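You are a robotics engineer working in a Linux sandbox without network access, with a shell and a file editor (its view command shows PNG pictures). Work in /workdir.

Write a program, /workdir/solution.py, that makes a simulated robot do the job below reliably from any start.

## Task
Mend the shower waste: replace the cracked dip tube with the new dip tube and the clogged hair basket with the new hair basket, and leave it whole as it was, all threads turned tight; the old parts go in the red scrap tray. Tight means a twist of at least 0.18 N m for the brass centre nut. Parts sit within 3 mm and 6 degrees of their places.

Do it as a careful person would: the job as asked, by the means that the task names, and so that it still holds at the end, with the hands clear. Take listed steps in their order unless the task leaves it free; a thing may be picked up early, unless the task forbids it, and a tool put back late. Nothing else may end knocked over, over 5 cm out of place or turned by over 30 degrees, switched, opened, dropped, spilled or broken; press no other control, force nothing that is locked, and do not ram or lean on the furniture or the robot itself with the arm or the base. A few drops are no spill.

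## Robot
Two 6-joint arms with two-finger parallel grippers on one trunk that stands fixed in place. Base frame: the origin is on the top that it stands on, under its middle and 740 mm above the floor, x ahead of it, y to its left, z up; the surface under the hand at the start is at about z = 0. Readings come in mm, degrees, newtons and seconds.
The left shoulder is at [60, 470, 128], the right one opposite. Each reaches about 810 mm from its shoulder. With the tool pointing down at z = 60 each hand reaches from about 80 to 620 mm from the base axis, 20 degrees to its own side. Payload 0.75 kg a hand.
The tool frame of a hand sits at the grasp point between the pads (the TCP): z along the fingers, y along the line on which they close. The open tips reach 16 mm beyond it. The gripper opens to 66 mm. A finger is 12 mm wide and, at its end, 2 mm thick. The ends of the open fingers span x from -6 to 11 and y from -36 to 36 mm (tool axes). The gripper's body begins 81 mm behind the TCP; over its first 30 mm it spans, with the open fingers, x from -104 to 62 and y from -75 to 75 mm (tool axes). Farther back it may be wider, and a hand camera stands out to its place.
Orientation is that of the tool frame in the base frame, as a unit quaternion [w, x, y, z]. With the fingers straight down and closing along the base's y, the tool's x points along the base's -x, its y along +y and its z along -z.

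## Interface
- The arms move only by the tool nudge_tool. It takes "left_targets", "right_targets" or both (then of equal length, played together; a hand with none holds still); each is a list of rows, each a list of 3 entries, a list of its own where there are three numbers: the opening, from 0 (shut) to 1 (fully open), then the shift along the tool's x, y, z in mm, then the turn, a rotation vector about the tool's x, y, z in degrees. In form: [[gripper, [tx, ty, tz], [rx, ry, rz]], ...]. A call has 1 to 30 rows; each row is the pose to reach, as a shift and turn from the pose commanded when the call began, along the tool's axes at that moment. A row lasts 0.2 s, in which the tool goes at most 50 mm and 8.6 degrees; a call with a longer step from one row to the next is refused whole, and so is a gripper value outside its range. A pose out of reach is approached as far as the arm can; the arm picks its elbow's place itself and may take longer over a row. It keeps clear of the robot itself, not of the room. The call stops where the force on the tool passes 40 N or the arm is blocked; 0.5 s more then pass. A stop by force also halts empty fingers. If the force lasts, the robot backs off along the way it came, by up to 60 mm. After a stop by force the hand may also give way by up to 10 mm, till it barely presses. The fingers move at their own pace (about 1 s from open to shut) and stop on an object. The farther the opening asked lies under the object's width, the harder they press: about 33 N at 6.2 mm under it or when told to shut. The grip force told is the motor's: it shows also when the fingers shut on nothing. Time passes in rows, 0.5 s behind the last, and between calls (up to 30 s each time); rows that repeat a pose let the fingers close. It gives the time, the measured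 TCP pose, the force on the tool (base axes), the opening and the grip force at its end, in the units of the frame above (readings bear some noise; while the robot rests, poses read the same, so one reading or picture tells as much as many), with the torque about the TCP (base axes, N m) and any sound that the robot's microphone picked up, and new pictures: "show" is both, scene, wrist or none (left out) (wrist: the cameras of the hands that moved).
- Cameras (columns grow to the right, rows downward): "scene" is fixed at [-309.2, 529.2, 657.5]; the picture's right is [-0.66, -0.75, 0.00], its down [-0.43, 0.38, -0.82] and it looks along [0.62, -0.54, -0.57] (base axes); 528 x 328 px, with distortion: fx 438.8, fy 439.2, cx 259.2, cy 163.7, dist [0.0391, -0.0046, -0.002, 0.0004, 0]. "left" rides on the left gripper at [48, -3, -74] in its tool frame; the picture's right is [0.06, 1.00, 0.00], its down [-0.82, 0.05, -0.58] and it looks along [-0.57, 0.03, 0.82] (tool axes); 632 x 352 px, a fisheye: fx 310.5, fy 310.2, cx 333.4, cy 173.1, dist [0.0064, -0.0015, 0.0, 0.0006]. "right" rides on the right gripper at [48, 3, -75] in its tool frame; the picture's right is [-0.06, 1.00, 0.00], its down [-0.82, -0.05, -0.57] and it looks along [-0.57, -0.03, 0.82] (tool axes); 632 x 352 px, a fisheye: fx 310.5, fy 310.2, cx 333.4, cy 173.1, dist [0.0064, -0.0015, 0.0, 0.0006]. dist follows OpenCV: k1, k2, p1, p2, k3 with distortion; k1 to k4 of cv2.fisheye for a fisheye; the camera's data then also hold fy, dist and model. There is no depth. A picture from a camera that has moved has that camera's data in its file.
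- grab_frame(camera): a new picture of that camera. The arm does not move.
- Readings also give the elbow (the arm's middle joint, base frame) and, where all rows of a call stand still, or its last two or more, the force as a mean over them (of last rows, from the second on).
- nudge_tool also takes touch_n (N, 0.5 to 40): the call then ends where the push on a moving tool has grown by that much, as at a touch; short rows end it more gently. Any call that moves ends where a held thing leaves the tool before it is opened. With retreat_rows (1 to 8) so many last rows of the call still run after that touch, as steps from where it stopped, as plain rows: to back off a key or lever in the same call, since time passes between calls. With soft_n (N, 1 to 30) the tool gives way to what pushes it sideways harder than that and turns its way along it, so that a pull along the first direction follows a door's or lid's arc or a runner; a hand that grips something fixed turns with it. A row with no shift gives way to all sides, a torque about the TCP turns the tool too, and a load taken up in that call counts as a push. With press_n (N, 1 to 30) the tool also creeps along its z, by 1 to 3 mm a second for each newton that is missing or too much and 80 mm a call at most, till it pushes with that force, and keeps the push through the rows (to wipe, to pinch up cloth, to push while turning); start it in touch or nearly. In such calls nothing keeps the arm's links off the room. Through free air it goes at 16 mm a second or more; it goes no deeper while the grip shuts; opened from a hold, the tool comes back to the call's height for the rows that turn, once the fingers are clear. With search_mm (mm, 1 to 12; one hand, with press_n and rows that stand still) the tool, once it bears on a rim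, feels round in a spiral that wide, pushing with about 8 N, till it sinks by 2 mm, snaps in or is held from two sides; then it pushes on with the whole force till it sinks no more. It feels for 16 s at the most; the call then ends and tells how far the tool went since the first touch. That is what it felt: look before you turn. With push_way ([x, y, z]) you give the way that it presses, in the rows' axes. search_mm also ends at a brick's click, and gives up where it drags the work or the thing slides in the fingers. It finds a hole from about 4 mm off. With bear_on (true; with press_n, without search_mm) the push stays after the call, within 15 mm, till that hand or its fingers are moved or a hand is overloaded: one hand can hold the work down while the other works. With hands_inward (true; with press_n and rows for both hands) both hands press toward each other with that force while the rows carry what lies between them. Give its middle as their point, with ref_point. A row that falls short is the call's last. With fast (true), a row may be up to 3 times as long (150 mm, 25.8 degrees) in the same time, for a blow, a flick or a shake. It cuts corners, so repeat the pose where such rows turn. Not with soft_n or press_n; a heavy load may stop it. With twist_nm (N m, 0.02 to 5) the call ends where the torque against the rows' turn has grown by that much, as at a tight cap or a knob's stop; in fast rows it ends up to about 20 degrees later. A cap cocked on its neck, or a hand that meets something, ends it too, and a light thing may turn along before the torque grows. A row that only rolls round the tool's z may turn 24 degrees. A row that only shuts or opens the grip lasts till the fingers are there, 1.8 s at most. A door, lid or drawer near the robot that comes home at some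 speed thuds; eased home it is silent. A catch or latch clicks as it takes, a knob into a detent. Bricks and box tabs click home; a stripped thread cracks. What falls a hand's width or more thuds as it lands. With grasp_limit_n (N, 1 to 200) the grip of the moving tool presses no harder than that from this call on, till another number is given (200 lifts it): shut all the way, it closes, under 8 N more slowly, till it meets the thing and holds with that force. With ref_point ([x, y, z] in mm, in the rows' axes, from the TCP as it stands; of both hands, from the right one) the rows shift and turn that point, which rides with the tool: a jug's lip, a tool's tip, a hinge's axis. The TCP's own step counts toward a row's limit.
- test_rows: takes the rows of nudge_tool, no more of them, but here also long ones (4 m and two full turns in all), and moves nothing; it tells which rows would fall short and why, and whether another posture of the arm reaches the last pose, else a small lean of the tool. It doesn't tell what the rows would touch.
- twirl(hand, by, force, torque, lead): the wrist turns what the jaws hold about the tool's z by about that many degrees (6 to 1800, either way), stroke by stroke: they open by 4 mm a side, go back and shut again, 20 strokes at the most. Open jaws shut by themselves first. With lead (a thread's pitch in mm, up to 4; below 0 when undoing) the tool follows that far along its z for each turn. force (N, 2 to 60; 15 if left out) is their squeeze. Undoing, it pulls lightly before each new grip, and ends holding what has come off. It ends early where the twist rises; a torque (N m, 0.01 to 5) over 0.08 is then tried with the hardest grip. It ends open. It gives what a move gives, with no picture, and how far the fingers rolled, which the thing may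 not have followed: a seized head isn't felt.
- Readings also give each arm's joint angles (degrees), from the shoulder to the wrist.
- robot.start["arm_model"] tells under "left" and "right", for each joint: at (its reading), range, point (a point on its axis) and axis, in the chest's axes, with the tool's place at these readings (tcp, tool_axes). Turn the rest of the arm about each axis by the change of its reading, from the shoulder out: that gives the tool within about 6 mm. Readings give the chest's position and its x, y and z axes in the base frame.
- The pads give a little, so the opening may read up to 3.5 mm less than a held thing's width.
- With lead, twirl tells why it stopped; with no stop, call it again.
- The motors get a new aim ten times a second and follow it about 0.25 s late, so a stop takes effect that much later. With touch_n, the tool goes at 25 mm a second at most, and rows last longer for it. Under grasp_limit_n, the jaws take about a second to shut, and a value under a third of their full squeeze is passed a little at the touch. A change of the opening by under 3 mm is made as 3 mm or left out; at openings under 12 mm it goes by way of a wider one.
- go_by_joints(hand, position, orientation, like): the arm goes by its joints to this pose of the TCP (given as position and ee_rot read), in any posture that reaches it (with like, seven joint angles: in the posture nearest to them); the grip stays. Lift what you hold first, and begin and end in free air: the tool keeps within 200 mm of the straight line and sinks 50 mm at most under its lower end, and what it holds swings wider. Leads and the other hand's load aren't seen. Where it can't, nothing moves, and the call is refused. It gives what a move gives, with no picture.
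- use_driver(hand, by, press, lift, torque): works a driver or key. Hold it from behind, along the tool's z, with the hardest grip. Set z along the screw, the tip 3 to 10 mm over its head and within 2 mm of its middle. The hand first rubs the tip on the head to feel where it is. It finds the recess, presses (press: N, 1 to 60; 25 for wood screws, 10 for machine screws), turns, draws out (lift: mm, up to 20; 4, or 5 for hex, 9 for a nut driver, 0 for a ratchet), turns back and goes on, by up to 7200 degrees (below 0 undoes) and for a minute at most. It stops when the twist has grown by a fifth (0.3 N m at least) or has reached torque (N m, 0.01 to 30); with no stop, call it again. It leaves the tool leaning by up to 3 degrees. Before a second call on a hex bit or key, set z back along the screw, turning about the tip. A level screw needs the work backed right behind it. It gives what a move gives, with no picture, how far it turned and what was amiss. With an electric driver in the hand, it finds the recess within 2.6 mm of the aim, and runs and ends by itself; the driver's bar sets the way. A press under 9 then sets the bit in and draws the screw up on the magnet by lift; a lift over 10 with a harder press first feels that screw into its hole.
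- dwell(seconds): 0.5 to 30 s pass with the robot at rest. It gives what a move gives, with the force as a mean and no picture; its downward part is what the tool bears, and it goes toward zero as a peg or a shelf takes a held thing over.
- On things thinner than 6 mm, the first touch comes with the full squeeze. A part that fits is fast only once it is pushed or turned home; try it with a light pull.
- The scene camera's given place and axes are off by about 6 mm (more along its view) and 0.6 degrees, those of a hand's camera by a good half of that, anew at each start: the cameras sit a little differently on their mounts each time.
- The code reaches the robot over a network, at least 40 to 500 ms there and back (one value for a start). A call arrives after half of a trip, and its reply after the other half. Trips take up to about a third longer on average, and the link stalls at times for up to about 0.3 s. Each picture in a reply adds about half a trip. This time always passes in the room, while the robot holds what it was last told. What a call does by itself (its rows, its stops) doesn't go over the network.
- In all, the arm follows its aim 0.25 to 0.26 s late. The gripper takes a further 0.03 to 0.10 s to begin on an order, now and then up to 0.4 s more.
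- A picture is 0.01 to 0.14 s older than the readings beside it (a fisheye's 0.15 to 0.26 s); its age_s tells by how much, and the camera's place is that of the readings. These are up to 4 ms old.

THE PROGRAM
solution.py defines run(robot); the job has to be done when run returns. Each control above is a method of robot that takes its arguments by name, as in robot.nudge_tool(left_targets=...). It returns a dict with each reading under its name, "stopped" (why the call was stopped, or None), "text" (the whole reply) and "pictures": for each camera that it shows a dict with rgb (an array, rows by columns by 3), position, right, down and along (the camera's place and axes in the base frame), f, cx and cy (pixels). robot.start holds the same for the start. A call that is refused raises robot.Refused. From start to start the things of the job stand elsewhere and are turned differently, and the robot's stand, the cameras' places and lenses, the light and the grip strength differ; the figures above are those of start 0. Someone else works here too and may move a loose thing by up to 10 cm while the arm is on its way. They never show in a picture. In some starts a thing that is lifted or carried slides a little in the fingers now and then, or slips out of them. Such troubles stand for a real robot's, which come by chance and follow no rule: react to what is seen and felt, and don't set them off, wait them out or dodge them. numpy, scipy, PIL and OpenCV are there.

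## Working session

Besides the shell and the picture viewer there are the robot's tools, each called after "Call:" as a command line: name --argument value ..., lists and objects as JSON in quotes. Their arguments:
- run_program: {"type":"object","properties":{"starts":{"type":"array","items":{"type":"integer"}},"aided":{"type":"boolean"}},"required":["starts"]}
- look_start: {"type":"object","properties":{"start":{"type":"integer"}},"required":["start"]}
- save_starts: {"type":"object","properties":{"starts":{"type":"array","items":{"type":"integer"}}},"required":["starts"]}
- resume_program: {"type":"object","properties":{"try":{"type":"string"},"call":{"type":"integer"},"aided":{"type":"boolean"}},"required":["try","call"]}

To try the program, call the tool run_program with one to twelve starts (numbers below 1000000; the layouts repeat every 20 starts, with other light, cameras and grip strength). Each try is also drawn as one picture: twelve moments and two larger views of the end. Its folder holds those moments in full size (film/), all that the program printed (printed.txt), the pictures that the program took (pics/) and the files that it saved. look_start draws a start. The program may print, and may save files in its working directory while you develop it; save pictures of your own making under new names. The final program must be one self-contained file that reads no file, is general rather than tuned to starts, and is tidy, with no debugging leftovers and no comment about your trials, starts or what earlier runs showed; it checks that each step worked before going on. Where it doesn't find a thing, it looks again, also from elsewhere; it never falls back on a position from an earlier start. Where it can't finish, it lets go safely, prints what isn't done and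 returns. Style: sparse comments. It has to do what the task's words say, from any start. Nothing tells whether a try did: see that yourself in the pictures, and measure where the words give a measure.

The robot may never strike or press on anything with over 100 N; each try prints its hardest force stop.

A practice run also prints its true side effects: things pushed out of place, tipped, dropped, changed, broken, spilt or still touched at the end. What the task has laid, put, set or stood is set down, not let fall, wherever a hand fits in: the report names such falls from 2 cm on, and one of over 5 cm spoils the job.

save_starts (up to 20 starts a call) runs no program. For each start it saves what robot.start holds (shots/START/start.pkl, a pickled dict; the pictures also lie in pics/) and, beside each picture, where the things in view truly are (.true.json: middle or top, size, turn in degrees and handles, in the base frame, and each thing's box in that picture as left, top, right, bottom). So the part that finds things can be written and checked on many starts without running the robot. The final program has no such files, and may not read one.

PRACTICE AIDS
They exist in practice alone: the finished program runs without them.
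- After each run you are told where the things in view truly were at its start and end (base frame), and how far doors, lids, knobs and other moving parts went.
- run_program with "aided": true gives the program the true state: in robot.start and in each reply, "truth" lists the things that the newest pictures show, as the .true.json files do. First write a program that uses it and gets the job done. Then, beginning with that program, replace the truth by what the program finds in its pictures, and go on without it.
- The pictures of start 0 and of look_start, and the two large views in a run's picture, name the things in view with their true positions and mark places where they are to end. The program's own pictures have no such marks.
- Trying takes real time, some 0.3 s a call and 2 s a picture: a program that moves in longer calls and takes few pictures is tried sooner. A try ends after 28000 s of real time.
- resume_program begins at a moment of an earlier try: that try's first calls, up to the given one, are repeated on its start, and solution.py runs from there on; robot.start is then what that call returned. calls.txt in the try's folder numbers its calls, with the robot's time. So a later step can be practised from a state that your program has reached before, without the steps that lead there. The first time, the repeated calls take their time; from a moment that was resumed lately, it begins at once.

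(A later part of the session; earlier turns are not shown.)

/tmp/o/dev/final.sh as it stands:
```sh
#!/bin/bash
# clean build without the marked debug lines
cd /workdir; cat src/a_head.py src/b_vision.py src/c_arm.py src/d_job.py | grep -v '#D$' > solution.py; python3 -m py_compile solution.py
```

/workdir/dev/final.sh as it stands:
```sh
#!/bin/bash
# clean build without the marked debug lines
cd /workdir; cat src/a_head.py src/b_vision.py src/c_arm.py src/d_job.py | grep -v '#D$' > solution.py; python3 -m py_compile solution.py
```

```bash
cd /workdir; cat src/c_arm.py
```

```text
JOINTS = [0, 1, 3, 4, 5, 6]
STIFFNESS = np.array([0.75, 4.6, 4.0, 0.17, 0.65, 0.18])  # N m per degree
SAG = np.array([0.0, -1.1, -0.38, 0.0, -0.05, 0.0])
SPARE = np.array([10, 10, 20, 10, 10, 10])
REACH, HAND = 580.0, 200.0  # shoulder to wrist with the elbow still bent; wrist to TCP


@lru_cache
def hand_points(width):
    """Points on the fingers and on the underside of the gripper's body, in the tool frame."""
    z = np.linspace(16.6, -45, 18)
    back, front, thick = (np.interp(z, [-45, -32, -12, 16.6], v) for v in ([-15, -11, -7, -2], [27, 25, 17, 8.6], [42, 14, 7, 1.5]))
    half = np.vstack([np.column_stack([x, width / 2 + y, z]) for x in (back, front) for y in (thick, 0 * z)]
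                     + [np.mgrid[-104:67:17, 0:76:25, -81:-80].reshape(3, -1).T])
    return np.vstack([half, half * [1, -1, 1]])


def upheld(position, axes, steepest):
    """Whether the tool tilts by no more than that, with its body above the trays' walls."""
    return angle(axes[:, 2], -UP) <= steepest and min((position + axes @ [x, 0, -81])[2] for x in (-104, 66)) > 33


class Trouble(Exception):
    """The job cannot go on."""


class Retry(Exception):
    """The step has to be begun again."""


class Lost(Exception):
    """Names an arm and a part that is not where that arm should have it."""


class Arm:
    """One arm, in calibrated poses. Its joints stick, so their aims lead them by the play that friction leaves."""

    def __init__(self, robot, name):
        self.robot, self.name = robot, name
        model, chest = robot.start['arm_model'][name], np.array(robot.start['chest position'])
        self.zero, self.ranges = np.array(model['at'])[JOINTS], np.array(model['range'])[JOINTS]
        self.pivots = np.array(model['point'])[JOINTS] + chest
        self.spindles = np.array([unit(model['axis'][j]) for j in JOINTS])
        self.tool = chest + model['tcp'], Rotation.from_matrix(np.array(model['tool_axes']).T).as_matrix()
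        self.shoulder = self.pivots[1]
        self.side = np.sign(self.shoulder[1])
        self.offsets, self.lead, self.grip = np.zeros(6), np.zeros(6), 1.0
        self.load = self.grasp = self.hold = None
        self.read(robot.start)
        self.eye, self.gaze = camera_mount(robot.start['pictures'][name], self.position, self.axes, self.width)

    def read(self, reply):
        """Joint angles and pose are both rounded, so the two readings are merged."""
        w, x, y, z = reply[self.name + '_ee_rot']
        joints = np.array(reply[self.name + '_joint angles'])[JOINTS]
        position, axes, jacobian = self.kinematics(joints)
        error = np.r_[reply[self.name + '_position'] - position, turn_of(Rotation.from_quat([x, y, z, w]).as_matrix() @ axes.T)]
        weighted = jacobian.T * [0.2, 0.2, 0.2, 1, 1, 1]
        self.joints = joints + self.offsets + np.linalg.solve(weighted @ jacobian + np.eye(6), weighted @ error)
        self.position, self.axes, _ = self.kinematics(self.joints)
        self.width, self.reply = reply[self.name + '_width'], reply
        return reply

    def kinematics(self, joints):
        """The TCP's position and axes, and their change per degree of each joint."""
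        steps = turn(self.spindles * (joints - self.zero)[:, None])
        rotation, shift, spindles, pivots = np.eye(3), np.zeros(3), [], []
        for step, spindle, pivot in zip(steps, self.spindles, self.pivots):
            spindles.append(rotation @ spindle)
            pivots.append(rotation @ pivot + shift)
            rotation = rotation @ step
            shift = pivots[-1] - rotation @ pivot
        position = rotation @ self.tool[0] + shift
        jacobian = np.hstack([np.radians(np.cross(spindles, position - np.array(pivots))), spindles]).T
        return position, rotation @ self.tool[1], jacobian

    def solve(self, position, axes, joints):
        for _ in range(12):
            p, a, jacobian = self.kinematics(joints)
            error = np.r_[position - p, turn_of(axes @ a.T)]
            step = np.linalg.solve(jacobian.T @ jacobian + 0.01 * np.eye(6), jacobian.T @ error)
            joints = joints + step / max(1, abs(step).max() / 25)
            if abs(jacobian @ step).max() < 0.05:
                break
        return joints

    def toward(self, point):
        return bearing(point - self.shoulder)

    def reaches(self, position, axes):
        return norm(position - HAND * axes[:, 2] - self.shoulder) < REACH

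    def manages(self, position, axes):
        """Whether the joints take this pose with travel to spare."""
        joints = self.solve(position, axes, self.joints)
        spare = np.minimum(joints - self.ranges[:, 0], self.ranges[:, 1] - joints)
        return self.reaches(position, axes) and norm(self.kinematics(joints)[0] - position) < 2 and (spare > SPARE).all()

    def slant(self, position):
        """The least tilt of the fingers away from the shoulder with which the arm reaches this far."""
        return next((t for t in range(0, 40, 2) if self.reaches(position, down(self.toward(position), t))), 40)

    def move(self, position=None, axes=None, grip=None, force=None, pace=22.0, **options):
        """Goes straight to a pose. With force, it expects to meet something there and bears on it with that many N."""
        position = self.position if position is None else np.array(position, float)
        axes = self.axes if axes is None else axes
        self.grip = self.grip if grip is None else grip
        shift, twist = position - self.position, turn_of(axes @ self.axes.T)
        count = int(np.ceil(max(norm(shift) / pace, norm(twist) / 4.5))) + 2
        joints, lead, bias = self.joints, self.lead, SAG - self.offsets
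        aims = [self.kinematics(joints + bias + lead)[:2]]
        for k in range(1, count + 1):
            share = np.sin(k / count * np.pi / 2)
            place = self.position + share * shift
            before, joints = joints, self.solve(place, turn(share * twist) @ self.axes, joints)
            play = np.array([0.15, 0.0016 * norm((place - self.shoulder)[:2]), 0.37, 0.1, 0.15, 0.15])
            if force is None:
                lead = np.clip(np.clip(lead, -play, play) + 15 * play * (joints - before), -play, play)
            else:
                strain = np.degrees(self.kinematics(joints)[2][:3].T @ force) / 1000 / STIFFNESS
                goal = strain + play * np.clip(5 * (joints - self.joints + strain), -1, 1)
                lead = self.lead + share * (goal - self.lead)
            aims.append(self.kinematics(joints + bias + lead)[:2])
        start = self.joints
        reply = self.send(aims, **options)
        self.lead = joints + lead - self.joints
        if reply['stopped']:
            self.lead = np.zeros(6)
        elif force is None:
            slid = (abs(self.joints - start) > 0.2) & (lead * (self.joints - start) > 0.9 * play * abs(self.joints - start))
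            self.lead = np.clip(self.lead + 0.6 * slid * (lead - self.lead), -play - 0.2, play + 0.2)
        if self.load:
            if reply['stopped']:
                self.rest()
            if self.width < self.grasp.width - 8 or 'left the tool' in reply['text']:
                part, self.load = self.load, None
                part.pose = self.held()
                raise Lost(self, part)
        return reply

    def send(self, aims, **options):
        path = aims[:1]
        for position, axes in aims[1:]:
            p, a = path[-1]
            twist = turn_of(axes @ a.T)
            count = int(max(norm(position - p) / 45, norm(twist) / 8)) + 1
            path += [(p + (position - p) * k / count, turn(twist * k / count) @ a) for k in range(1, count + 1)]
        for first in range(0, len(path) - 1, 30):
            p, a = path[first]
            rows = [[self.grip, ((q - p) @ a).tolist(), turn_of(a.T @ b).tolist()] for q, b in path[first + 1:first + 31]]
            if self.read(self.robot.nudge_tool(**{self.name + '_targets': rows}, **options))['stopped']:
                break
        return self.reply

    def rest(self, grip=None, **options):
        """Keeps the aims as they are; the fingers may move."""
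        self.grip = self.grip if grip is None else grip
        aim = self.joints + self.lead
        self.read(self.robot.nudge_tool(**{self.name + '_targets': [[self.grip, [0, 0, 0], [0, 0, 0]]]}, **options))
        self.lead = aim - self.joints
        return self.reply

    def roll(self, degrees, grip=None, step=20.0, **options):
        """Turns the wrist alone, once the fingers have moved; clockwise from above is positive."""
        count, aim = int(np.ceil(abs(degrees) / step)), self.joints + self.lead
        self.grip = self.grip if grip is None else grip
        rows = [[self.grip, [0, 0, 0], [0, 0, degrees * k / count]] for k in range(grip is None, count + 1)]
        self.read(self.robot.nudge_tool(**{self.name + '_targets': rows}, **options))
        self.lead = np.r_[(aim - self.joints)[:5], 0] * (not self.reply['stopped'])
        return self.reply

    def twist(self):
        return self.reply[self.name + '_wrist_torque'][2]

    def settle(self, position, axes, within=1.0, height=1.5, tries=6):
        """Moves and corrects until the TCP is that near, sideways and in height."""
        for _ in range(tries):
            self.move(position, axes)
            miss = self.position - position
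            if self.reply['stopped']:
                break
            if norm(miss[:2]) < within and abs(miss[2]) < height and norm(turn_of(axes @ self.axes.T)) < 1.2:
                return True
        return False

    def lower(self, position, axes):
        """Comes down on a pose by feel; False if the tool lands on something before."""
        for _ in range(3):
            self.move(position, axes, pace=5, touch_n=12)
            if self.position[2] < position[2] + 4:
                return True
        return False

    def held(self):
        return Pose(self.position + self.axes @ self.hold.foot, self.axes @ self.hold.axis)

    def keep(self, pose):
        self.hold = Pose((pose.foot - self.position) @ self.axes, pose.axis @ self.axes)

    def placing(self, spot, yaw):
        """The tool's pose that has the held part rest on that spot, at the lean that the grasp asks for."""
        shape, axes = self.load.shape, down(yaw, self.grasp.tilt + self.grasp.lean)
        pose = Pose(0 * UP, axes @ self.grasp.axes[2])
        axes = swing(axes @ self.hold.axis, pose.axis) @ axes
        return spot - np.r_[pose.at(shape.height / 2)[:2], shape.extent(pose)[0]] - axes @ self.hold.foot, axes

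    def look(self):
        picture = self.rest(show='wrist')['pictures'][self.name]
        view = View(picture, self.position + self.axes @ self.eye, self.axes @ self.gaze)
        mask_fingers(view, self.position, self.axes, self.width)
        return view


def calibrate(arms, sightings):
    """Finds the joints' offsets from sightings (arm, joints, middle and axis in the tool frame) of the shut waste."""

    def misfit(x):
        rows = [x[:18] / np.tile([1, 1, 1, 2, 2, 2, 0.5, 0.5, 0.5], 2) * 0.6]
        for arm, joints, middle, axis in sightings:
            own = x[9 * arms.index(arm):][:9]
            position, axes, _ = arm.kinematics(joints + own[:6])
            axes = axes @ turn(own[6:])
            rows.append(np.r_[position + axes @ middle - np.r_[x[18:], 90], np.degrees(axes @ axis)[:2] * 1.5]
                        * 130 / norm(middle - arm.eye))
        return np.concatenate(rows)

    guess = np.median([arm.kinematics(q)[0] + arm.kinematics(q)[1] @ middle for arm, q, middle, _ in sightings], axis=0)
    x = least_squares(misfit, np.r_[np.zeros(18), guess[:2]], loss='soft_l1', f_scale=3).x
    x = least_squares(misfit, x, loss='cauchy', f_scale=1.5).x
    for arm, own in zip(arms, (x[:9], x[9:18])):
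        arm.offsets = arm.offsets + own[:6]
        arm.eye, arm.gaze = turn(own[6:]) @ arm.eye, turn(own[6:]) @ arm.gaze
        arm.read(arm.reply)
    return Pose(np.r_[x[18:], 0])
```

```bash
cd /workdir; sed -n 1,420p src/d_job.py
```

```text
DEBUG = None #D
class Thing:
    """Something round to look for."""

    def __init__(self, name, shape, tint=None):
        self.name, self.shape, self.tint, self.pose = name, shape, tint, None

    def middle(self):
        return self.pose.at(self.shape.height / 2)

    def top(self):
        return np.r_[self.middle()[:2], self.shape.extent(self.pose)[1]]

    def seen_in(self, view, prior, spread, depth=5.0, lean=3.0, others=(), least=0.4):
        pose = view.fit(self.shape.all_round() if prior.tipped else self.shape, prior, spread, depth, lean, others)
        return pose if view.merit(self, pose) > least and angle(pose.axis, prior.axis) < 12 + lean else None


class Grasp:
    """The tool's pose in a part's own axes, the fingers' opening on the part and on their way to it,
    their tilt from its axis, and the lean at which the part can be set down again."""

    def __init__(self, position, axes, width, opening, tilt, lean=0):
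        self.position, self.axes, self.width, self.opening, self.tilt, self.lean = position, axes, width, opening, tilt, lean

    def at(self, pose):
        axes = swing(UP, pose.axis)
        return pose.foot + axes @ self.position, axes @ self.axes

    def points(self, pose, width):
        position, axes = self.at(pose)
        return position + hand_points(width) @ axes.T


class Part(Thing):
    """A part of the waste.

    seat, entry: the height of its foot in the waste when it is home, and when it first meets the waste
    pinches: from its top's side and from its foot's side, each with the fingertips' height above its foot,
        the fingers' opening on it and on their way to it, and how far beside its axis they shut
    steepest: the most that the fingers may tilt from the vertical
    """

    def __init__(self, name, shape, seat, entry, pinches, tint=None, steepest=57):
        super().__init__(name, shape, tint)
        self.seat, self.entry, self.pinches, self.steepest = seat, entry, pinches, steepest
        self.snags, self.misses, self.fallen = [], [], False

    def made_out(self, views, middle, others):
        """The pose, any way up, that suits all these views best, and its merit."""
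        shape, best = self.shape.all_round(), (0.0, None)
        for guess in [guess for view in views for guess in view.guesses(self, middle, 22, 40, others)[:3]]:
            fits = [view.fit(shape, guess, 4, 5, 8, others) for view in views]
            merits = [view.merit(self, fit) * view.bare(shape, fit, others) for view, fit in zip(views, fits)]
            k = np.argmax(merits)
            if self.shape is NUT and sum(view.support(BOSS, fit) - view.support(BOSS, Pose(fit.at(17), -fit.axis))
                                         for view, fit in zip(views, fits)) < 0:
                fits[k] = Pose(fits[k].at(17), -fits[k].axis)
            best = max(best, (np.mean(merits), fits[k]), key=lambda entry: entry[0])
            if DEBUG is not None: DEBUG.append((np.mean(merits), fits[k], merits)) #D
        return best

    def grasp(self, yaw, tilt=0, lean=None):
        axes, sin, cos = down(yaw, tilt), np.sin(np.radians(tilt)), np.cos(np.radians(tilt))
        tips, width, opening, aside = self.pinches[int(cos < 0)]
        position = (tips + np.copysign(6.1 * sin, cos) + 5.6 * cos) * UP - axes @ [0.3 if width < 30 else 2.5, aside, 11]
        return Grasp(position, axes, width, opening, tilt, self.lean(tilt) if lean is None else lean)

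    def face_grasp(self, yaw, side):
        """Takes a part that lies on its side by its two faces."""
        axes, height = frame(heading(yaw), side * UP), self.shape.height
        return Grasp(height / 2 * UP - axes @ [2.5, 0, 11], axes, height - 1, height + 12, 90, -90)

    @lru_cache(maxsize=None)
    def lean(self, tilt):
        """The least lean at which the part can be set down from a grasp of this tilt."""
        for lean in sorted(range(-175, 180, 5), key=abs):
            pose = Pose(0 * UP, -down(0, lean)[:, 2])
            position, axes = self.grasp(0, tilt, lean).at(pose)
            if upheld(position - self.shape.extent(pose)[0] * UP, axes, self.steepest):
                return lean
        return 180


def rise(part, position):
    """How far the tool has to be lifted from a grasp for its tips to clear the part."""
    return max(22, part.top()[2] - position[2] + 28)


SURVEY = [(250, 110, 0), (140, 130, 0), (170, 280, 0), (70, 290, -85)]
LOOKOUTS = [(0, 0), (90, 180), (90, 90), (90, -90), (180, 135), (180, -135), (180, 45), (180, -45), (330, -135), (330, 135)]
HOME = np.array([150.0, 320.0, 220.0])
TIP = np.array([3.4, 0.0, 16.6])
CLEAR = 118.0  # height above everything on the table
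STROKE, LOOSE = 200.0, 84.0  # degrees of one turn of the wrist; the nut's height at the thread's start
AJAR = 0.58
FEEL = [np.zeros(3)] * 3 + [r * heading(a) for r in (1.2, 2.2) for a in (0, 180, 90, 270)]


class Job:
    def __init__(self, robot):
        self.arms = self.left, self.right = Arm(robot, 'left'), Arm(robot, 'right')
        self.cover = Part('cover', COVER, 67, 74.5, [[34, 22.6, 42.6, 0], [6.5, 3, 15, 47.5]])
        self.nut = Part('nut', NUT, 76, 89, [[2.5, 25.5, 37.5, 0], [12, 25.5, 37.5, 0]], (0.05, 0.52))
        self.old_basket = Part('clogged basket', OLD_BASKET, 45, 89, [[23.5, 47.5, 66, 0], [28, 47.5, 66, 0]], (0.08, 0.29), 32)
        self.old_tube = Part('cracked tube', TUBE, 18, 40.5, [[38.5, 47.5, 66, 0], [20, 47.5, 66, 0]], (0.03, 0.33), 32)
        self.new_tube = Part('new tube', TUBE, 18, 40.5, [[38.5, 47.5, 66, 0], [20, 47.5, 66, 0]], (0.0, 0.04))
        self.new_basket = Part('new basket', BASKET, 45, 89, [[22, 47, 66, 0], [28, 47, 66, 0]], (-0.3, -0.1))
        self.waste = Thing('waste', SHUT)
        self.stack = [self.old_tube, self.old_basket, self.nut, self.cover]
        self.parts = self.stack + [self.new_tube, self.new_basket]
        self.tray = self.room = self.worker = self.helper = None
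        self.surveys, self.filled = 0, None

    def restack(self, stack):
        self.stack, self.waste.shape = stack, BODY
        for part in stack:
            self.waste.shape = self.waste.shape.carrying(part.shape, part.seat, part is self.cover)

    def unstack(self, part):
        self.restack([other for other in self.stack if other is not part])

    def loose(self, but):
        return [part for part in self.parts if part is not but and part not in self.stack]

    def could_lie(self, part, pose):
        """False for a pose in mid-air or in the place of another part."""
        middle, radius = pose.at(part.shape.height / 2), part.shape.radius
        highest = 100 if self.waste.pose.offset(middle)[0] < BODY.radius + radius else 55
        return part.shape.extent(pose)[0] < highest and all(
            norm(middle - other.middle()) > min(radius, other.shape.radius) - 22 for other in self.loose(part))

    def overhang(self, points, height, inner=0):
        """How far the points below that height have to go outward to pass the waste's flange."""
        radii = np.linalg.norm((points[points[:, 2] < height] - self.waste.pose.foot)[:, :2], axis=1)
        return 78 - radii[radii >= inner].min(initial=78)

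    # ---- getting about and looking

    def travel(self, arm, position, axes, grip=None):
        """Goes to a pose by way of a safe height; False if it is out of reach."""
        height = CLEAR + (norm(arm.hold.foot) - 12 if arm.load else 22)
        legs = [(position, axes, grip)]
        if norm((position - arm.position)[:2]) > 30 or angle(arm.axes[:, 0], axes[:, 0]) > 30:
            if position[2] < height - 8:
                legs.insert(0, (np.r_[position[:2], height], axes, grip))
            if arm.position[2] < height - 8:
                legs.insert(0, (np.r_[arm.position[:2], height], arm.axes, None))
        for leg in legs:
            if arm.move(*leg)['stopped']:
                return False
        if norm(arm.position - position) > 12:
            arm.move(position, axes)
        return norm(arm.position - position) < 15

    def withdraw(self, arm):
        if norm(arm.position - HOME * [1, arm.side, 1]) > 30:
            self.travel(arm, HOME * [1, arm.side, 1], down(-40 * arm.side), 1.0)

    def use(self, arm):
        self.withdraw(self.left if arm is self.right else self.right)
        return arm

    def peek(self, arm, point, yaw, gap=45.0):
        """A picture with the point between the open fingers, gap ahead of them."""
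        tilt = arm.slant(point + gap * UP - 20 * heading(arm.toward(point)))
        axes = down(arm.toward(point), tilt) if tilt > 12 else turn(-tilt * heading(arm.toward(point) + 90)) @ down(yaw)
        position = point + axes @ [gap / 3, 0, -gap]
        while self.overhang(position + hand_points(66) @ axes.T, 100):
            position += axes @ [3, 0, -9]
        self.travel(arm, position, axes, 1.0)
        return arm.look()

    def examine(self, arm, part, middle):
        """Measures from three sides how a part lies; gives the merit and the pose."""
        gap = max(55 + part.shape.radius / 2, 135 - middle[2] if self.waste.pose.offset(middle)[0] < 160 else 0)
        views = [self.peek(arm, middle, arm.toward(middle) + swivel, gap) for swivel in (-55, 55, 0)]
        merit, pose = part.made_out(views, middle, [(self.waste.shape, self.waste.pose)])
        print('examined', round(merit, 2), pose and (pose.at(part.shape.height / 2), round(angle(pose.axis, UP)))); tr(arm, TRUE[part.name]) #D
        return (merit, pose) if pose and self.could_lie(part, pose) else (0.0, None)

    def search(self, arm, thing, best=(0.0, None)):
        """Looks for a thing from high up, at several places round where it last was."""
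        last, others = np.r_[thing.pose.foot[:2], 50], [(self.waste.shape, self.waste.pose)]
        way, tried = arm.toward(last), [best[1].at(thing.shape.height / 2)] if best[0] > 0.42 else []
        for k, (radius, aside) in enumerate(LOOKOUTS):
            point = last + radius * heading(way + aside)
            point[0] = np.clip(point[0], 150 - abs(point[1]) / 1.2, 400)
            view = self.peek(arm, point, way, 180)
            if thing is self.cover and self.nut.seen_in(view, self.waste.pose.raised(self.nut.seat), 10, least=0.25):
                view.hide(BODY, self.waste.pose)  # the open waste looks much like the cover
            guesses = [view.fit(thing.shape, Pose(point - 48 * UP), 170, 8, 4)]
            if thing is self.waste:
                if view.merit(thing, guesses[0]) > 0.5:
                    return Pose(guesses[0].foot)
                continue
            if view.merit(thing, guesses[0]) < 0.58:
                guesses += view.guesses(thing, point, 150, 45, others)[:5]
            guesses.sort(key=lambda pose: -view.merit(thing, pose))
            for guess in guesses:
                middle = guess.at(thing.shape.height / 2)
                if view.merit(thing, guess) > 0.35 and len(tried) < 2 * k + 2 and all(norm(middle - p) > 25 for p in tried):
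                    tried.append(middle)
                    best = max(best, self.examine(arm, thing, middle), key=lambda entry: entry[0])
                if best[0] > max(0.42, 0.56 - 0.04 * k):
                    return best[1]
        raise Trouble(f'the {thing.name} was not found')

    def find(self, arm, thing, yaw):
        """Brings the hand over a thing and measures where it is."""
        for _ in range(4):
            view, last = self.peek(arm, thing.top(), yaw), thing.pose
            flat = thing in (self.waste, self.nut, self.cover)
            pose = thing.seen_in(view, last if last.tipped else Pose(last.foot), 25, 3, 0.5 if flat else 3)
            thing.pose = pose or self.search(arm, thing)
            if pose and norm(pose.foot - last.foot) < 18:
                return view
        raise Trouble(f'the {thing.name} was not seen clearly')

    def seated(self, view, part, height):
        """The part's height in the waste, if it stands there upright at about this height."""
        waste = self.waste.pose
        pose = part.seen_in(view, waste.raised(height), 4, 8, 4, [(BODY, waste)], 0.3)
        if pose and waste.offset(pose.at(part.shape.height))[0] < 2.5 and angle(pose.axis, waste.axis) < 5:
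            return waste.offset(pose.foot)[1]
        return None

    def locate(self, arm, part):
        """Finds out where a part went that got away. On the waste's axis, the nut or the cover may be fast."""
        self.unstack(part)
        self.release(arm)
        part.pose, part.fallen = self.search(arm, part), True
        if part in (self.nut, self.cover) and not part.pose.tipped and self.waste.pose.offset(part.pose.foot)[0] < 4:
            self.restack(self.stack + [part])

    def survey(self):
        shots, shift = [], min(40, 25 * self.surveys) * heading(150 * self.surveys)
        self.surveys += 1
        for arm in self.arms:
            for x, y, yaw in SURVEY:
                arm.move(shift + [x, y * arm.side, 250], down(yaw * arm.side))
                shots.append((arm, arm.look(), arm.joints))
        fits = [view.fit(SHUT, Pose([260, -20, 0]), 170, 15, 4) for _, view, _ in shots[0:2] + shots[4:6]]
        waste = max(fits, key=lambda p: p.score * min(1, p.seen / 0.7))
        if waste.score < 0.35:
            raise Retry('the waste was not found')
        for arm in self.arms:
            way = arm.toward(waste.foot)
            for swivel, least in ((0, 0), (-0.8 * way, 0), (0, 25)):
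                tilt = max(least, arm.slant(waste.at(165) - 50 * heading(way)))
                axes = down(way, tilt) @ turn([0, 0, -swivel])
                arm.move(waste.at(100) + axes @ [35, 0, -75], axes)
                shots.append((arm, arm.look(), arm.joints))
            self.withdraw(arm)
        sightings = []
        for arm, view, joints in shots:
            pose, (position, axes, _) = view.fit(SHUT, waste, 28, 15, 4), arm.kinematics(joints)
            if pose.score > 0.4 and pose.seen > 0.55:
                sightings.append((arm, joints, (pose.at(90) - position) @ axes, pose.axis @ axes))
        print('survey', round(waste.score, 2), [sum(s[0] is arm for s in sightings) for arm in self.arms]) #D
        if min(sum(arm is seer for seer, *_ in sightings) for arm in self.arms) < 3:
            raise Retry('the waste was not seen clearly')
        self.waste.pose = calibrate(self.arms, sightings)
        for arm, view, joints in shots:
            position, axes, _ = arm.kinematics(joints + arm.offsets)
            view.eye, view.axes = position + axes @ arm.eye, axes @ arm.gaze
        views = [view for _, view, _ in shots]
        self.tray = find_tray(views[4:8])
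        if not self.tray:
            raise Retry('the red tray was not found')
        for part in (self.new_tube, self.new_basket):
            poses = [part.seen_in(view, Pose([280, 230, 5]), 170, least=0.5) for view in views[:3]]
            part.pose = max(filter(None, poses), key=lambda p: p.score * p.seen, default=Pose([280, 230, 5]))
        self.worker, self.helper = sorted(self.arms, key=lambda arm: norm(self.waste.pose.foot - arm.shoulder))
        self.room = np.maximum(*[self.map_room(arm, shift) for arm in (self.helper, self.worker)])
        if np.isinf(self.parking(self.worker, self.cover).min()):
            raise Retry('no free place was found on the table')

    def map_room(self, arm, shift):
        views = []
        for x, tilt in ((-20, -20), (20, 0), (120, 0)):
            arm.move(shift + [x, 235 * arm.side, 250], down(0, tilt))
            views.append(arm.look())
        return find_room(views)

    # ---- handling

    def clearance(self, part, grasp, position, axes, others=()):
        """How far the hand keeps from all but this part while it comes down and its fingers open and shut."""
        points = position + np.vstack([hand_points(width) for width in (grasp.opening, grasp.width + 6)]) @ axes.T
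        points = np.vstack([points, points + rise(part, position) * UP])
        others = [*others, (POST, Pose(0 * UP))] + [(thing.shape, thing.pose) for thing in [self.waste] + self.loose(part)]
        wall = (abs((points - self.tray[0]) @ turn(self.tray[1] * UP))[:, :2] - [118, 98]).max(1)
        return min(np.maximum(abs(wall) - 6, points[:, 2] - 28).min(), *(shape.gap(pose, points) for shape, pose in others))

    def choose_grasp(self, arm, part, yaw, tilt, others):
        """The grasp nearest to this yaw and tilt that keeps the hand clear and brings a tipped part most nearly upright."""
        pose, options = part.pose, []
        ways, floor = (bearing(pose.axis) if pose.tipped else yaw) + np.arange(0, 360, 15), min(5, part.shape.extent(pose)[0])
        grasps = [(part.grasp(way, slope), 0) for way in ways for slope in range(tilt - 180, tilt + 180, 5)]
        if part.shape.radius < 30 and (part.misses or self.waste.pose.offset(part.middle())[0] < 100):
            grasps += [(part.face_grasp(way, side), -12) for way in ways for side in (1, -1)]
        for grasp, cost in grasps:
            position, axes = grasp.at(pose)
            swivel = angle(axes[:, 1], heading(yaw + 90))
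            if swivel < 165 and upheld(position, axes, max(tilt + 1, part.steepest)):
                points = grasp.points(pose, grasp.width + 4)
                if part.shape.gap(pose, points) > 0.5 and points[:, 2].min() > floor:
                    cost += abs(grasp.tilt - tilt) / 6 + angle(axes[:, 2], -UP) / 8 + abs(grasp.lean) / 6 + swivel / 100
                    cost += 10 * sum(norm(turn_of(axes @ missed.T)) < 40 for missed in part.misses)
                    room = self.clearance(part, grasp, position, axes, others)
                    options.append((cost - 2 * min(5, room) - 8 * min(1, room), grasp))
        for cost, grasp in sorted(options, key=lambda option: option[0]):
            if arm.manages(*grasp.at(pose)):
                print('grip cost %.1f yaw %.0f slope %d lean %d width %d tool %.0f room %.1f' % (cost, bearing(-grasp.at(pose)[1][:, 0]) - yaw, grasp.tilt, grasp.lean, grasp.width, angle(grasp.at(pose)[1][:, 2], -UP), self.clearance(part, grasp, *grasp.at(pose), others))) #D
                return grasp
        raise Retry(f'the {part.name} lies where it cannot be gripped')

    def take(self, arm, part, grasp, outward=0 * UP):
        """Shuts the fingers on a part that was just seen; they come down that far outward of it."""
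        position, axes = grasp.at(part.pose)
        there = self.travel(arm, position + rise(part, position) * UP + outward, axes, grasp.opening / 66)
        if there and part.fallen:
            part.pose = Pose((part.seen_in(arm.look(), part.pose, 10, 5, 1.5) or part.pose).foot, part.pose.axis)
        for _ in range(3 * there):
            position = grasp.at(part.pose)[0]
            arm.settle(position + rise(part, position) * UP, axes, 1.5, 4, 2)
            if not arm.lower(position, axes):
                part.snags += [Pose(arm.position + arm.axes @ (TIP + [0, side * arm.width / 2, 0])) for side in (1, -1)]
                break
            arm.settle(position, axes, 1.0, 1.0, 3)
            pose = part.seen_in(arm.look(), part.pose, 6, 2, 1.5, least=0.3)
            if pose is None:
                break
            part.pose = Pose(pose.foot, part.pose.axis)
            miss = grasp.at(part.pose)[0] - arm.position
            if norm(miss[:2]) < 2.5 and abs(miss[2]) < 2:
                arm.keep(part.pose)
                arm.hold.foot[1] = -grasp.position @ grasp.axes[:, 1]
                arm.rest(0.0)
                if abs(arm.width - grasp.width) < 4:
                    arm.load, arm.grasp, part.snags, part.misses = part, grasp, [], []
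                    return
                break
        part.misses.append(axes)
        self.release(arm)
        raise Retry(f'the {part.name} could not be gripped')

    def pick_up(self, arm, part, yaw, tilt=0):
        """Lifts a loose part however it lies; False if the grasp had to be a crooked one."""
        if len(part.misses) % 4 == 3:
            part.pose = self.search(arm, part, (0.5, part.pose))
        stand = self.find(arm, part, yaw).fit(STAND, Pose(part.pose.foot * [1, 1, 0]), 80, 1, 0.5)
        others = [(SNAG, snag) for snag in part.snags] + [(STAND, stand)] * (stand.score > 0.42)
        tilt = max(tilt, arm.slant(part.pose.foot * [1, 1, 0] + (CLEAR + 40) * UP))
        grasp = self.choose_grasp(arm, part, yaw, tilt, others)
        points = np.vstack([grasp.points(part.pose, grasp.opening), part.shape.hull(part.pose)])
        outward = self.overhang(points, 68, 52) * heading(bearing(part.middle() - self.waste.pose.foot))
        self.take(arm, part, grasp, outward)
        arm.move(arm.position + 20 * UP + outward)
        arm.move(arm.position + 30 * UP)
        return -10 <= grasp.tilt - tilt <= 15

    def fetch(self, arm, part, yaw, tilt=0):
        """Gets a loose part upright into the fingers; a tipped one is first stood up on the table."""
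        for _ in range(4):
            if self.pick_up(arm, part, yaw, tilt):
                return
            self.park(arm, yaw)
            merit, pose = self.examine(arm, part, part.middle())
            part.pose = pose if merit > 0.53 else self.search(arm, part, (merit, pose))
        raise Trouble(f'the {part.name} could not be stood up')

    def release(self, arm):
        arm.load = None
        arm.move(force=0 * UP)
        arm.rest(arm.grip or min(1.0, (arm.width + 14) / 66))
        arm.move(arm.position - 35 * arm.axes[:, 2])

    def check_load(self, arm):
        """Measures how the part lies in the fingers."""
        view = arm.look()
        pose = arm.load.seen_in(view, arm.held(), 5, 4, 3, least=0.3) or arm.load.seen_in(view, arm.held(), 15, 15, 15, least=0.35)
        if pose:
            arm.keep(pose)
        return view

    def see_waste(self, arm):
        """Measures the held part and the waste under it in one picture."""
        pose = self.waste.seen_in(self.check_load(arm), self.waste.pose, 10, 2, 0.5, [(arm.load.shape, arm.held())])
        self.waste.pose = Pose((pose or self.waste.pose).foot)
        return pose

    def lift_out(self, arm, part):
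        """Draws the held part out of the waste; False if what lies under it comes along."""
        position, axes = arm.position, arm.axes
        arm.settle(position + 12 * UP, axes, 3, 2.5, 3)
        under, pose = (self.old_tube, self.waste.pose.raised(18)) if part is self.old_basket else (self.waste, self.waste.pose)
        seen = under.seen_in(self.check_load(arm), pose.raised(4), 8, 10, 4, [(part.shape, arm.held())])
        print('lift', arm.position - position, seen and seen.foot - pose.foot) #D
        if arm.position[2] < position[2] + 7 or seen and seen.foot[2] > pose.foot[2] + 5:
            arm.move(position, axes, force=-2 * UP)
            return False
        self.unstack(part)
        for height in range(25, int(part.entry - part.seat) + 30, 20):
            arm.move(position + height * UP, axes)
        return True

    def set_down(self, arm, spot, yaw):
        """Lays the held part there; False if it meets something on the way down."""
        if not self.travel(arm, *arm.placing(spot + 60 * UP, yaw)):
            return False
        self.check_load(arm)
        if not arm.lower(*arm.placing(spot + 7 * UP, yaw)):
            arm.move(*arm.placing(spot + 80 * UP, yaw))
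            return False
        arm.move(*arm.placing(spot, yaw), force=-3 * UP)
        pose = arm.held()
```

```bash
cd /workdir; sed -n 420,900p src/d_job.py
```

```text
        pose = arm.held()
        arm.load.pose = pose if arm.grasp.lean else Pose(np.r_[pose.foot[:2], spot[2]])
        self.release(arm)
        return True

    def parking(self, arm, part):
        """What it costs to stand the part on each cell; the bare table between the arm's foot and the post is best."""
        room = np.minimum(self.room, distance(self.waste.pose.foot) - BODY.radius)
        for other in self.loose(part):
            room = np.minimum(room, distance(other.middle()) - other.shape.radius)
        cost = distance(np.array([70, 200 * arm.side])) + 10 * np.maximum(0, max(part.shape.radius + 20, 45) - room)
        cost[(distance(0 * UP) < 150) | (abs(distance(arm.shoulder) - 350) > 125) | (room < part.shape.radius + 5)] = np.inf
        return cost

    def park(self, arm, yaw):
        part, cost = arm.load, self.parking(arm, arm.load)
        while np.isfinite(cost.min()):
            spot = np.r_[CELLS.reshape(-1, 2)[cost.argmin()], 0]
            ways = [way for way in yaw + np.array([0, 40, -40, 80, -80])
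                    if self.clearance(part, arm.grasp, *arm.placing(spot, way)) > 5 and arm.manages(*arm.placing(spot, way))]
            print('spot', spot, self.room.flat[cost.argmin()], np.array(ways) - yaw) #D
            if ways and self.set_down(arm, spot, ways[0]):
                return
            cost[distance(spot) < (60 if ways else 25)] = np.inf
        raise Trouble(f'there is no room for the {part.name}')

    def waste_is_there(self, arm, yaw):
        """A wide part hides the waste from above, so it is then seen from the side."""
        part, waste = arm.load, self.waste.pose
        if part.shape.radius < 30:
            return self.travel(arm, *arm.placing(waste.at(CLEAR - 8), yaw)) and self.see_waste(arm)
        way = arm.toward(waste.foot)
        self.travel(arm, *arm.placing(waste.at(CLEAR) - 165 * heading(way), way + 95 * arm.side))
        view = self.check_load(arm)
        view.hide(part.shape, arm.held())
        pose = self.waste.seen_in(view, waste, 14, 3, 0.5, least=0.22)
        print('sight', pose and (pose.foot - waste.foot, round(pose.score, 2), round(pose.seen, 2))) #D
        return pose and norm(pose.foot - waste.foot) < 12 and self.travel(arm, *arm.placing(waste.at(CLEAR - 8), yaw))

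    def insert(self, arm, part, yaw):
        """Sets the held part into the waste; where it lands on the rim, it is lifted and tried again."""
        if self.waste_is_there(arm, yaw) and arm.lower(*arm.placing(self.waste.pose.at(max(part.entry + 14, 68)), yaw)):
            for shift in FEEL:
                for first in (True, False):
                    self.see_waste(arm)
                    waste = self.waste.pose
                    if first or norm((arm.held().foot - waste.foot - shift)[:2]) > 0.9:
                        arm.settle(*arm.placing(waste.at(part.entry + 4) + shift, yaw), 0.6, 1.5, 4)
                if waste.offset(arm.held().foot)[1] > part.entry + 10:
                    break
                arm.move(*arm.placing(waste.at(max(part.entry - 7, part.seat)) + shift, yaw))
                print('peck', shift, '%.1f' % waste.offset(arm.held().foot)[1], arm.reply[arm.name + '_force']) #D
                if waste.offset(arm.held().foot)[1] < part.entry - 2.8:
                    return
                arm.move(*arm.placing(waste.at(part.entry + 7) + shift, yaw))
        self.park(arm, yaw)
        self.find(arm, self.waste, yaw)
        raise Retry(f'the {part.name} did not go in')

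    def press_home(self, arm, height, yaw, forces):
        waste = self.waste.pose
        for step in np.arange(waste.offset(arm.held().foot)[1] - 15, height + 4, -15):
            arm.move(*arm.placing(waste.at(step), yaw))
        for force in forces:
            arm.move(*arm.placing(waste.at(height), yaw), force=-force * UP)
            print('press', force, '%.1f' % waste.offset(arm.held().foot)[1]) #D
            if waste.offset(arm.held().foot)[1] < height + 1.5:
                break

    def leave_seated(self, arm, part, yaw, within):
        self.release(arm)
        self.restack(self.stack + [part])
        part.pose = self.waste.pose.raised(part.seat)
        height = self.seated(self.find(arm, self.waste, yaw), part, part.seat)
        print(part.name, 'seated', height); tr(arm, 'new', 'cover', 'nut', 'body') #D
        if height is None or height > part.seat + within:
            raise Lost(arm, part)

    # ---- the cover

    def hold_down(self, arm):
        """Sets the shut fingertips, coming in low, on the ledge between the cover and the flange's edge."""
        way = arm.toward(self.waste.pose.foot)
        inward, axes, radius = heading(way), down(way, 55) @ turn([0, 0, -90 * arm.side]), 58.5
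        spot = self.waste.pose.at(100) - radius * inward
        arm.move(spot - 130 * inward + 106 * UP, down(way + 90 * arm.side), grip=1.0)
        arm.move(spot - 50 * axes[:, 2], axes)
        pose = self.waste.seen_in(arm.look(), self.waste.pose, 14, 6, 1.5, least=0.3)
        arm.rest(0.0)
        for _ in range(4 if pose else 0):
            spot = pose.at(75.5) - radius * inward - axes @ TIP
            arm.settle(spot + 7 * UP, axes, 0.8, 2.5, 4)
            arm.move(spot, axes, force=-2 * UP)
            pose = self.waste.seen_in(arm.look(), pose, 6, 3, 1.5, least=0.3) or pose
            beside, height = pose.offset(arm.position + arm.axes @ TIP)
            print('ledge %.1f %.1f' % (beside, height)) #D
            if 58.3 < beside < 61.2 and abs(height - 75) < 2.5:
                return arm.position, axes
            radius += np.clip(59.7 - beside, -2, 2) * 0.7
            arm.move(spot + 8 * UP - 3 * inward, axes)
        raise Retry('the waste could not be held down')

    def let_up(self, arm):
        way = arm.toward(self.waste.pose.foot)
        arm.move(arm.position + 8 * UP - 45 * arm.axes[:, 2])
        arm.move(self.waste.pose.at(206) - 190 * heading(way), down(way + 90 * arm.side), grip=1.0)
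        self.withdraw(arm)

    def cover_yaw(self):
        """The fingers close in line with the helper's, so that the waste cannot tip toward them."""
        return self.helper.toward(self.waste.pose.foot) + 70 * self.helper.side

    def pull_cover(self, arm, helper, yaw):
        part, ledge = self.cover, self.hold_down(helper)
        push = 0.25 * heading(helper.toward(self.waste.pose.foot)) - UP
        self.find(arm, self.waste, yaw)
        part.pose = self.waste.pose.raised(part.seat)
        self.take(arm, part, part.grasp(yaw))
        position, axes = arm.position, arm.axes
        for force in range(6, 36, 4):
            if force != 10:
                helper.move(*ledge, force=max(10, force - 4) * push)
            popped = 'pop' in arm.move(position, axes, force=force * UP)['text']
            print('pull', force, arm.position - position, helper.position - ledge[0]) #D
            if popped or arm.position[2] > position[2] + 9:
                arm.move(position + 32 * UP, axes)
                break
            if helper.read(arm.reply) and helper.position[2] < ledge[0][2] - 5:
                break
        helper.read(arm.reply)
        if arm.position[2] < position[2] + 25 or norm(helper.position - ledge[0]) > 6:
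            arm.move(position, axes, force=-2 * UP)
            self.release(arm)
            raise Retry('the cover did not come off')
        self.unstack(part)

    def open_cover(self):
        arm, yaw = self.use(self.worker), self.cover_yaw()
        if self.cover in self.stack:
            self.find(arm, self.waste, yaw)
            arm.move(arm.position + 30 * UP - 30 * heading(arm.toward(arm.position)))
            try:
                self.pull_cover(arm, self.helper, yaw)
            finally:
                self.let_up(self.helper)
        else:
            self.fetch(arm, self.cover, yaw)
        self.park(arm, yaw)

    def close_cover(self):
        arm, part, yaw = self.use(self.worker), self.cover, self.cover_yaw()
        self.find(arm, self.waste, yaw)
        if part in self.stack:
            part.pose = self.waste.pose.raised(part.seat + 1)
            self.take(arm, part, part.grasp(yaw))
            self.unstack(part)
        else:
            self.fetch(arm, part, yaw)
            self.insert(arm, part, yaw)
        for force in range(4, 36, 5):
            heard = arm.move(*arm.placing(self.waste.pose.at(part.seat), yaw), force=-force * UP)['text']
            print('push', force, '%.1f' % self.waste.pose.offset(arm.held().foot)[1], arm.reply[arm.name + '_force']) #D
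            if 'snap' in heard or arm.reply['stopped']:
                break
        self.leave_seated(arm, part, yaw, 1.5 if 'snap' in heard else 0.7)

    # ---- the nut

    def nut_yaw(self):
        return 0.35 * self.worker.toward(self.waste.pose.foot)

    def centre_on_nut(self, arm, height, yaw):
        """Measures the nut between the open fingers and corrects their place; gives its height, if it is seen."""
        view = arm.look()
        self.waste.pose = Pose((self.waste.seen_in(view, self.waste.pose, 6, 2, 0.5) or self.waste.pose).foot)
        seen = self.seated(view, self.nut, height)
        position, axes = self.nut.grasp(yaw).at(self.waste.pose.raised(max(self.nut.seat + 0.5, seen or height)))
        if norm(arm.position - position) > 1.5:
            arm.settle(position, axes, 1.0, 1.0, 4)
        return seen

    def grip_nut(self, arm, height, yaw, press):
        """Turns the open fingers to yaw, shuts them on the nut and bears down, so that the waste stays put."""
        arm.move(force=0 * UP)
        arm.roll(bearing(-arm.axes[:, 0]) - yaw, AJAR)
        seen = self.centre_on_nut(arm, height, yaw)
        arm.rest(0.0)
        arm.move(force=-press * UP)
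        return seen

    def undo_nut(self):
        arm, part, yaw = self.use(self.worker), self.nut, self.nut_yaw()
        if part not in self.stack:
            self.fetch(arm, part, yaw)
            return self.park(arm, yaw)
        start = yaw - STROKE / 2
        height = self.seated(self.find(arm, self.waste, yaw), part, part.seat + 3) or part.seat
        self.travel(arm, *part.grasp(start).at(self.waste.pose.raised(height + 20)), AJAR)
        self.centre_on_nut(arm, height, start)
        self.grip_nut(arm, height, start, 12)
        arm.roll(-45, step=5)
        arm.move(force=0 * UP)
        arm.roll(45 - STROKE)
        for _ in range(9):
            arm.roll(STROKE, AJAR)
            height = min(LOOSE, height + 2)
            height = self.centre_on_nut(arm, height, start) or height
            print('%.1f' % height, end=' ') #D
            arm.roll(-STROKE, 0.0)
            for _ in range(2):
                arm.roll(STROKE, AJAR)
                arm.roll(-STROKE, 0.0)
            if height > LOOSE - 1.2:
                arm.load, arm.grasp = part, part.grasp(yaw)
                arm.keep(self.waste.pose.raised(LOOSE))
                if self.lift_out(arm, part):
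                    return self.park(arm, yaw)
                print('nut still on') #D
                arm.load = None
                arm.move(force=0 * UP)
        self.release(arm)
        raise Retry('the nut did not come off')

    def run_nut_down(self, arm, start):
        """Turns the nut until it meets its seat; gives the twist that the wrist reads while the nut runs free."""
        height, drags = LOOSE, []
        for stroke in range(20):
            height = self.grip_nut(arm, height - 0.6, start, 6) or height - 0.7
            near = height < self.nut.seat + 1.3
            print('%.1f' % height, end=' ') #D
            if stroke > 5 and height > LOOSE - 1.5:
                break
            if not arm.roll(STROKE, step=7 if near else 20, twist_nm=0.1 if near else 0.2)['stopped']:
                drags.append(arm.twist())
            elif near:
                return np.median(drags)
        self.release(arm)
        raise Retry('the nut did not run down')

    def do_up_nut(self):
        arm, part, yaw = self.use(self.worker), self.nut, self.nut_yaw()
        if part in self.stack:
            self.undo_nut()
        self.fetch(arm, part, yaw)
        self.insert(arm, part, yaw)
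        self.press_home(arm, LOOSE, yaw, (3,))
        arm.load = None
        self.restack(self.stack + [part])
        if angle(arm.axes[:, 2], -UP) > 3:
            arm.rest(AJAR)
            arm.move(*part.grasp(yaw).at(self.waste.pose.raised(LOOSE)))
        drag = self.run_nut_down(arm, yaw + STROKE / 2)
        for enough in (0.33, 0.3, 0.27, 0.24, 0.22):
            self.grip_nut(arm, part.seat, yaw + 20, 6)
            twists = [0]
            while len(twists) < 15 and min(twists[-2:]) < 0.33:
                arm.roll(3)
                twists.append(arm.twist() - drag)
            print('twists', np.round(np.array(twists) * 100).astype(int)) #D
            if np.convolve(twists, [0.5, 0.5]).max() >= enough:
                return self.release(arm)
        self.release(arm)
        raise Trouble('the nut did not get tight')

    # ---- the tube and the basket

    def tray_place(self, part):
        """Where a part lies along and across the tray, or None if it does not lie in it."""
        place = ((part.middle() - self.tray[0]) @ turn(self.tray[1] * UP))[:2]
        return place if (abs(place) < [105, 85]).all() and part.shape.extent(part.pose)[0] < 12 else None

    def lay_in_tray(self, arm, part):
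        """The held part hides much of the tray, so it is seen from one side and, if need be, from the other as well."""
        places, views = np.array([(along, across) for across in (0, 35, -35) for along in (-50, 50)]), []
        if self.filled is not None:
            places = sorted(places, key=lambda place: -min(95, norm(place - self.filled)))
        for attempt in range(6):
            place = np.r_[places[attempt // 2], 0]
            spot = self.tray[0] + turn(self.tray[1] * UP) @ place
            yaw = arm.toward(spot)
            aside = 2.4 * part.shape.radius * (-1) ** attempt * heading(yaw - 90)
            self.travel(arm, *arm.placing(spot + (CLEAR + 12 * attempt) * UP + aside - 40 * heading(yaw), yaw))
            views.append(self.check_load(arm))
            views[-1].hide(part.shape, arm.held())
            tray = find_tray(views[-2:], self.tray)
            print('tray', self.tray, tray) #D
            if tray:
                self.tray, seen = tray, tray[0] + turn(tray[1] * UP) @ place
                if norm(seen - spot) < 25 and self.set_down(arm, seen, yaw):
                    return
        self.park(arm, yaw)

    def scrap(self, part):
        arm = self.use(self.right)
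        if part in self.stack:
            yaw = arm.toward(self.waste.pose.foot)
            self.find(arm, self.waste, yaw)
            part.pose = self.waste.pose.raised(part.seat)
            self.take(arm, part, part.grasp(yaw, arm.slant(self.waste.pose.at(CLEAR + 40))))
            if not self.lift_out(arm, part):
                self.release(arm)
                part.pinches[0][0] += 1
                raise Retry(f'the {part.name} is stuck')
        elif part.fallen or self.tray_place(part) is None:
            self.pick_up(arm, part, arm.toward(part.pose.foot))
            part.fallen = False
        if arm.load:
            self.lay_in_tray(arm, part)
        view = self.peek(arm, part.top(), arm.toward(part.pose.foot), 150)
        self.tray = find_tray([view], self.tray) or self.tray
        if not part.seen_in(view, part.pose, 15):
            part.pose = self.search(arm, part)
        if self.tray_place(part) is None:
            raise Retry(f'the {part.name} is not in the tray')
        self.filled = self.tray_place(part)

    def fit_spare(self, part):
        arm = self.use(self.left)
        self.fetch(arm, part, arm.toward(part.pose.foot), arm.slant(self.waste.pose.at(CLEAR + 40)))
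        yaw = arm.toward(self.waste.pose.foot)
        self.insert(arm, part, yaw)
        self.press_home(arm, part.seat, yaw, (3, 8, 14))
        self.leave_seated(arm, part, yaw, 4)

    # ---- the whole job

    def steps(self):
        return [('find the parts', self.survey),
                ('take off the cover', self.open_cover),
                ('undo the nut', self.undo_nut),
                ('scrap the clogged basket', lambda: self.scrap(self.old_basket)),
                ('scrap the cracked tube', lambda: self.scrap(self.old_tube)),
                ('fit the new tube', lambda: self.fit_spare(self.new_tube)),
                ('fit the new basket', lambda: self.fit_spare(self.new_basket)),
                ('tighten the nut', self.do_up_nut),
                ('put on the cover', self.close_cover)]

    def attempt(self, step):
        for _ in range(8):
            try:
                return step()
            except Retry as retry:
                reason = str(retry)
            except Lost as lost:
                arm, part = lost.args
                reason = f'the {part.name} got away'
                self.locate(arm, part)
            print(f'Again: {reason}.')
        raise Trouble(reason)

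    def leave(self):
        for arm in sorted(self.arms, key=lambda arm: arm.load is not None):
            with suppress(Trouble, Lost):
                if arm.load:
                    self.park(arm, bearing(-arm.axes[:, 0]))
            with suppress(Lost):
                if arm.load:
                    arm.lower(arm.position * [1, 1, 0], arm.axes)
            if not arm.grip:
                self.release(arm)
            self.withdraw(arm)


def run(robot):
    job = Job(robot)
    steps = job.steps()
    try:
        while steps:
            job.attempt(steps[0][1])
            steps.pop(0)
    except (Trouble, robot.Refused) as trouble:
        print(f'Stopped, as {trouble}. Not done: {", ".join(name for name, _ in steps)}.')
    job.leave()
```

```bash
cd /workdir; dev/final.sh; grep -n "DEBUG\|TRUE\|#D\|tr(" solution.py | head; wc -l solution.py; cp -r src old/src_060; cp solution.py old/final_060.py
```

```text
1425:                reason = str(retry)
1455 solution.py
```

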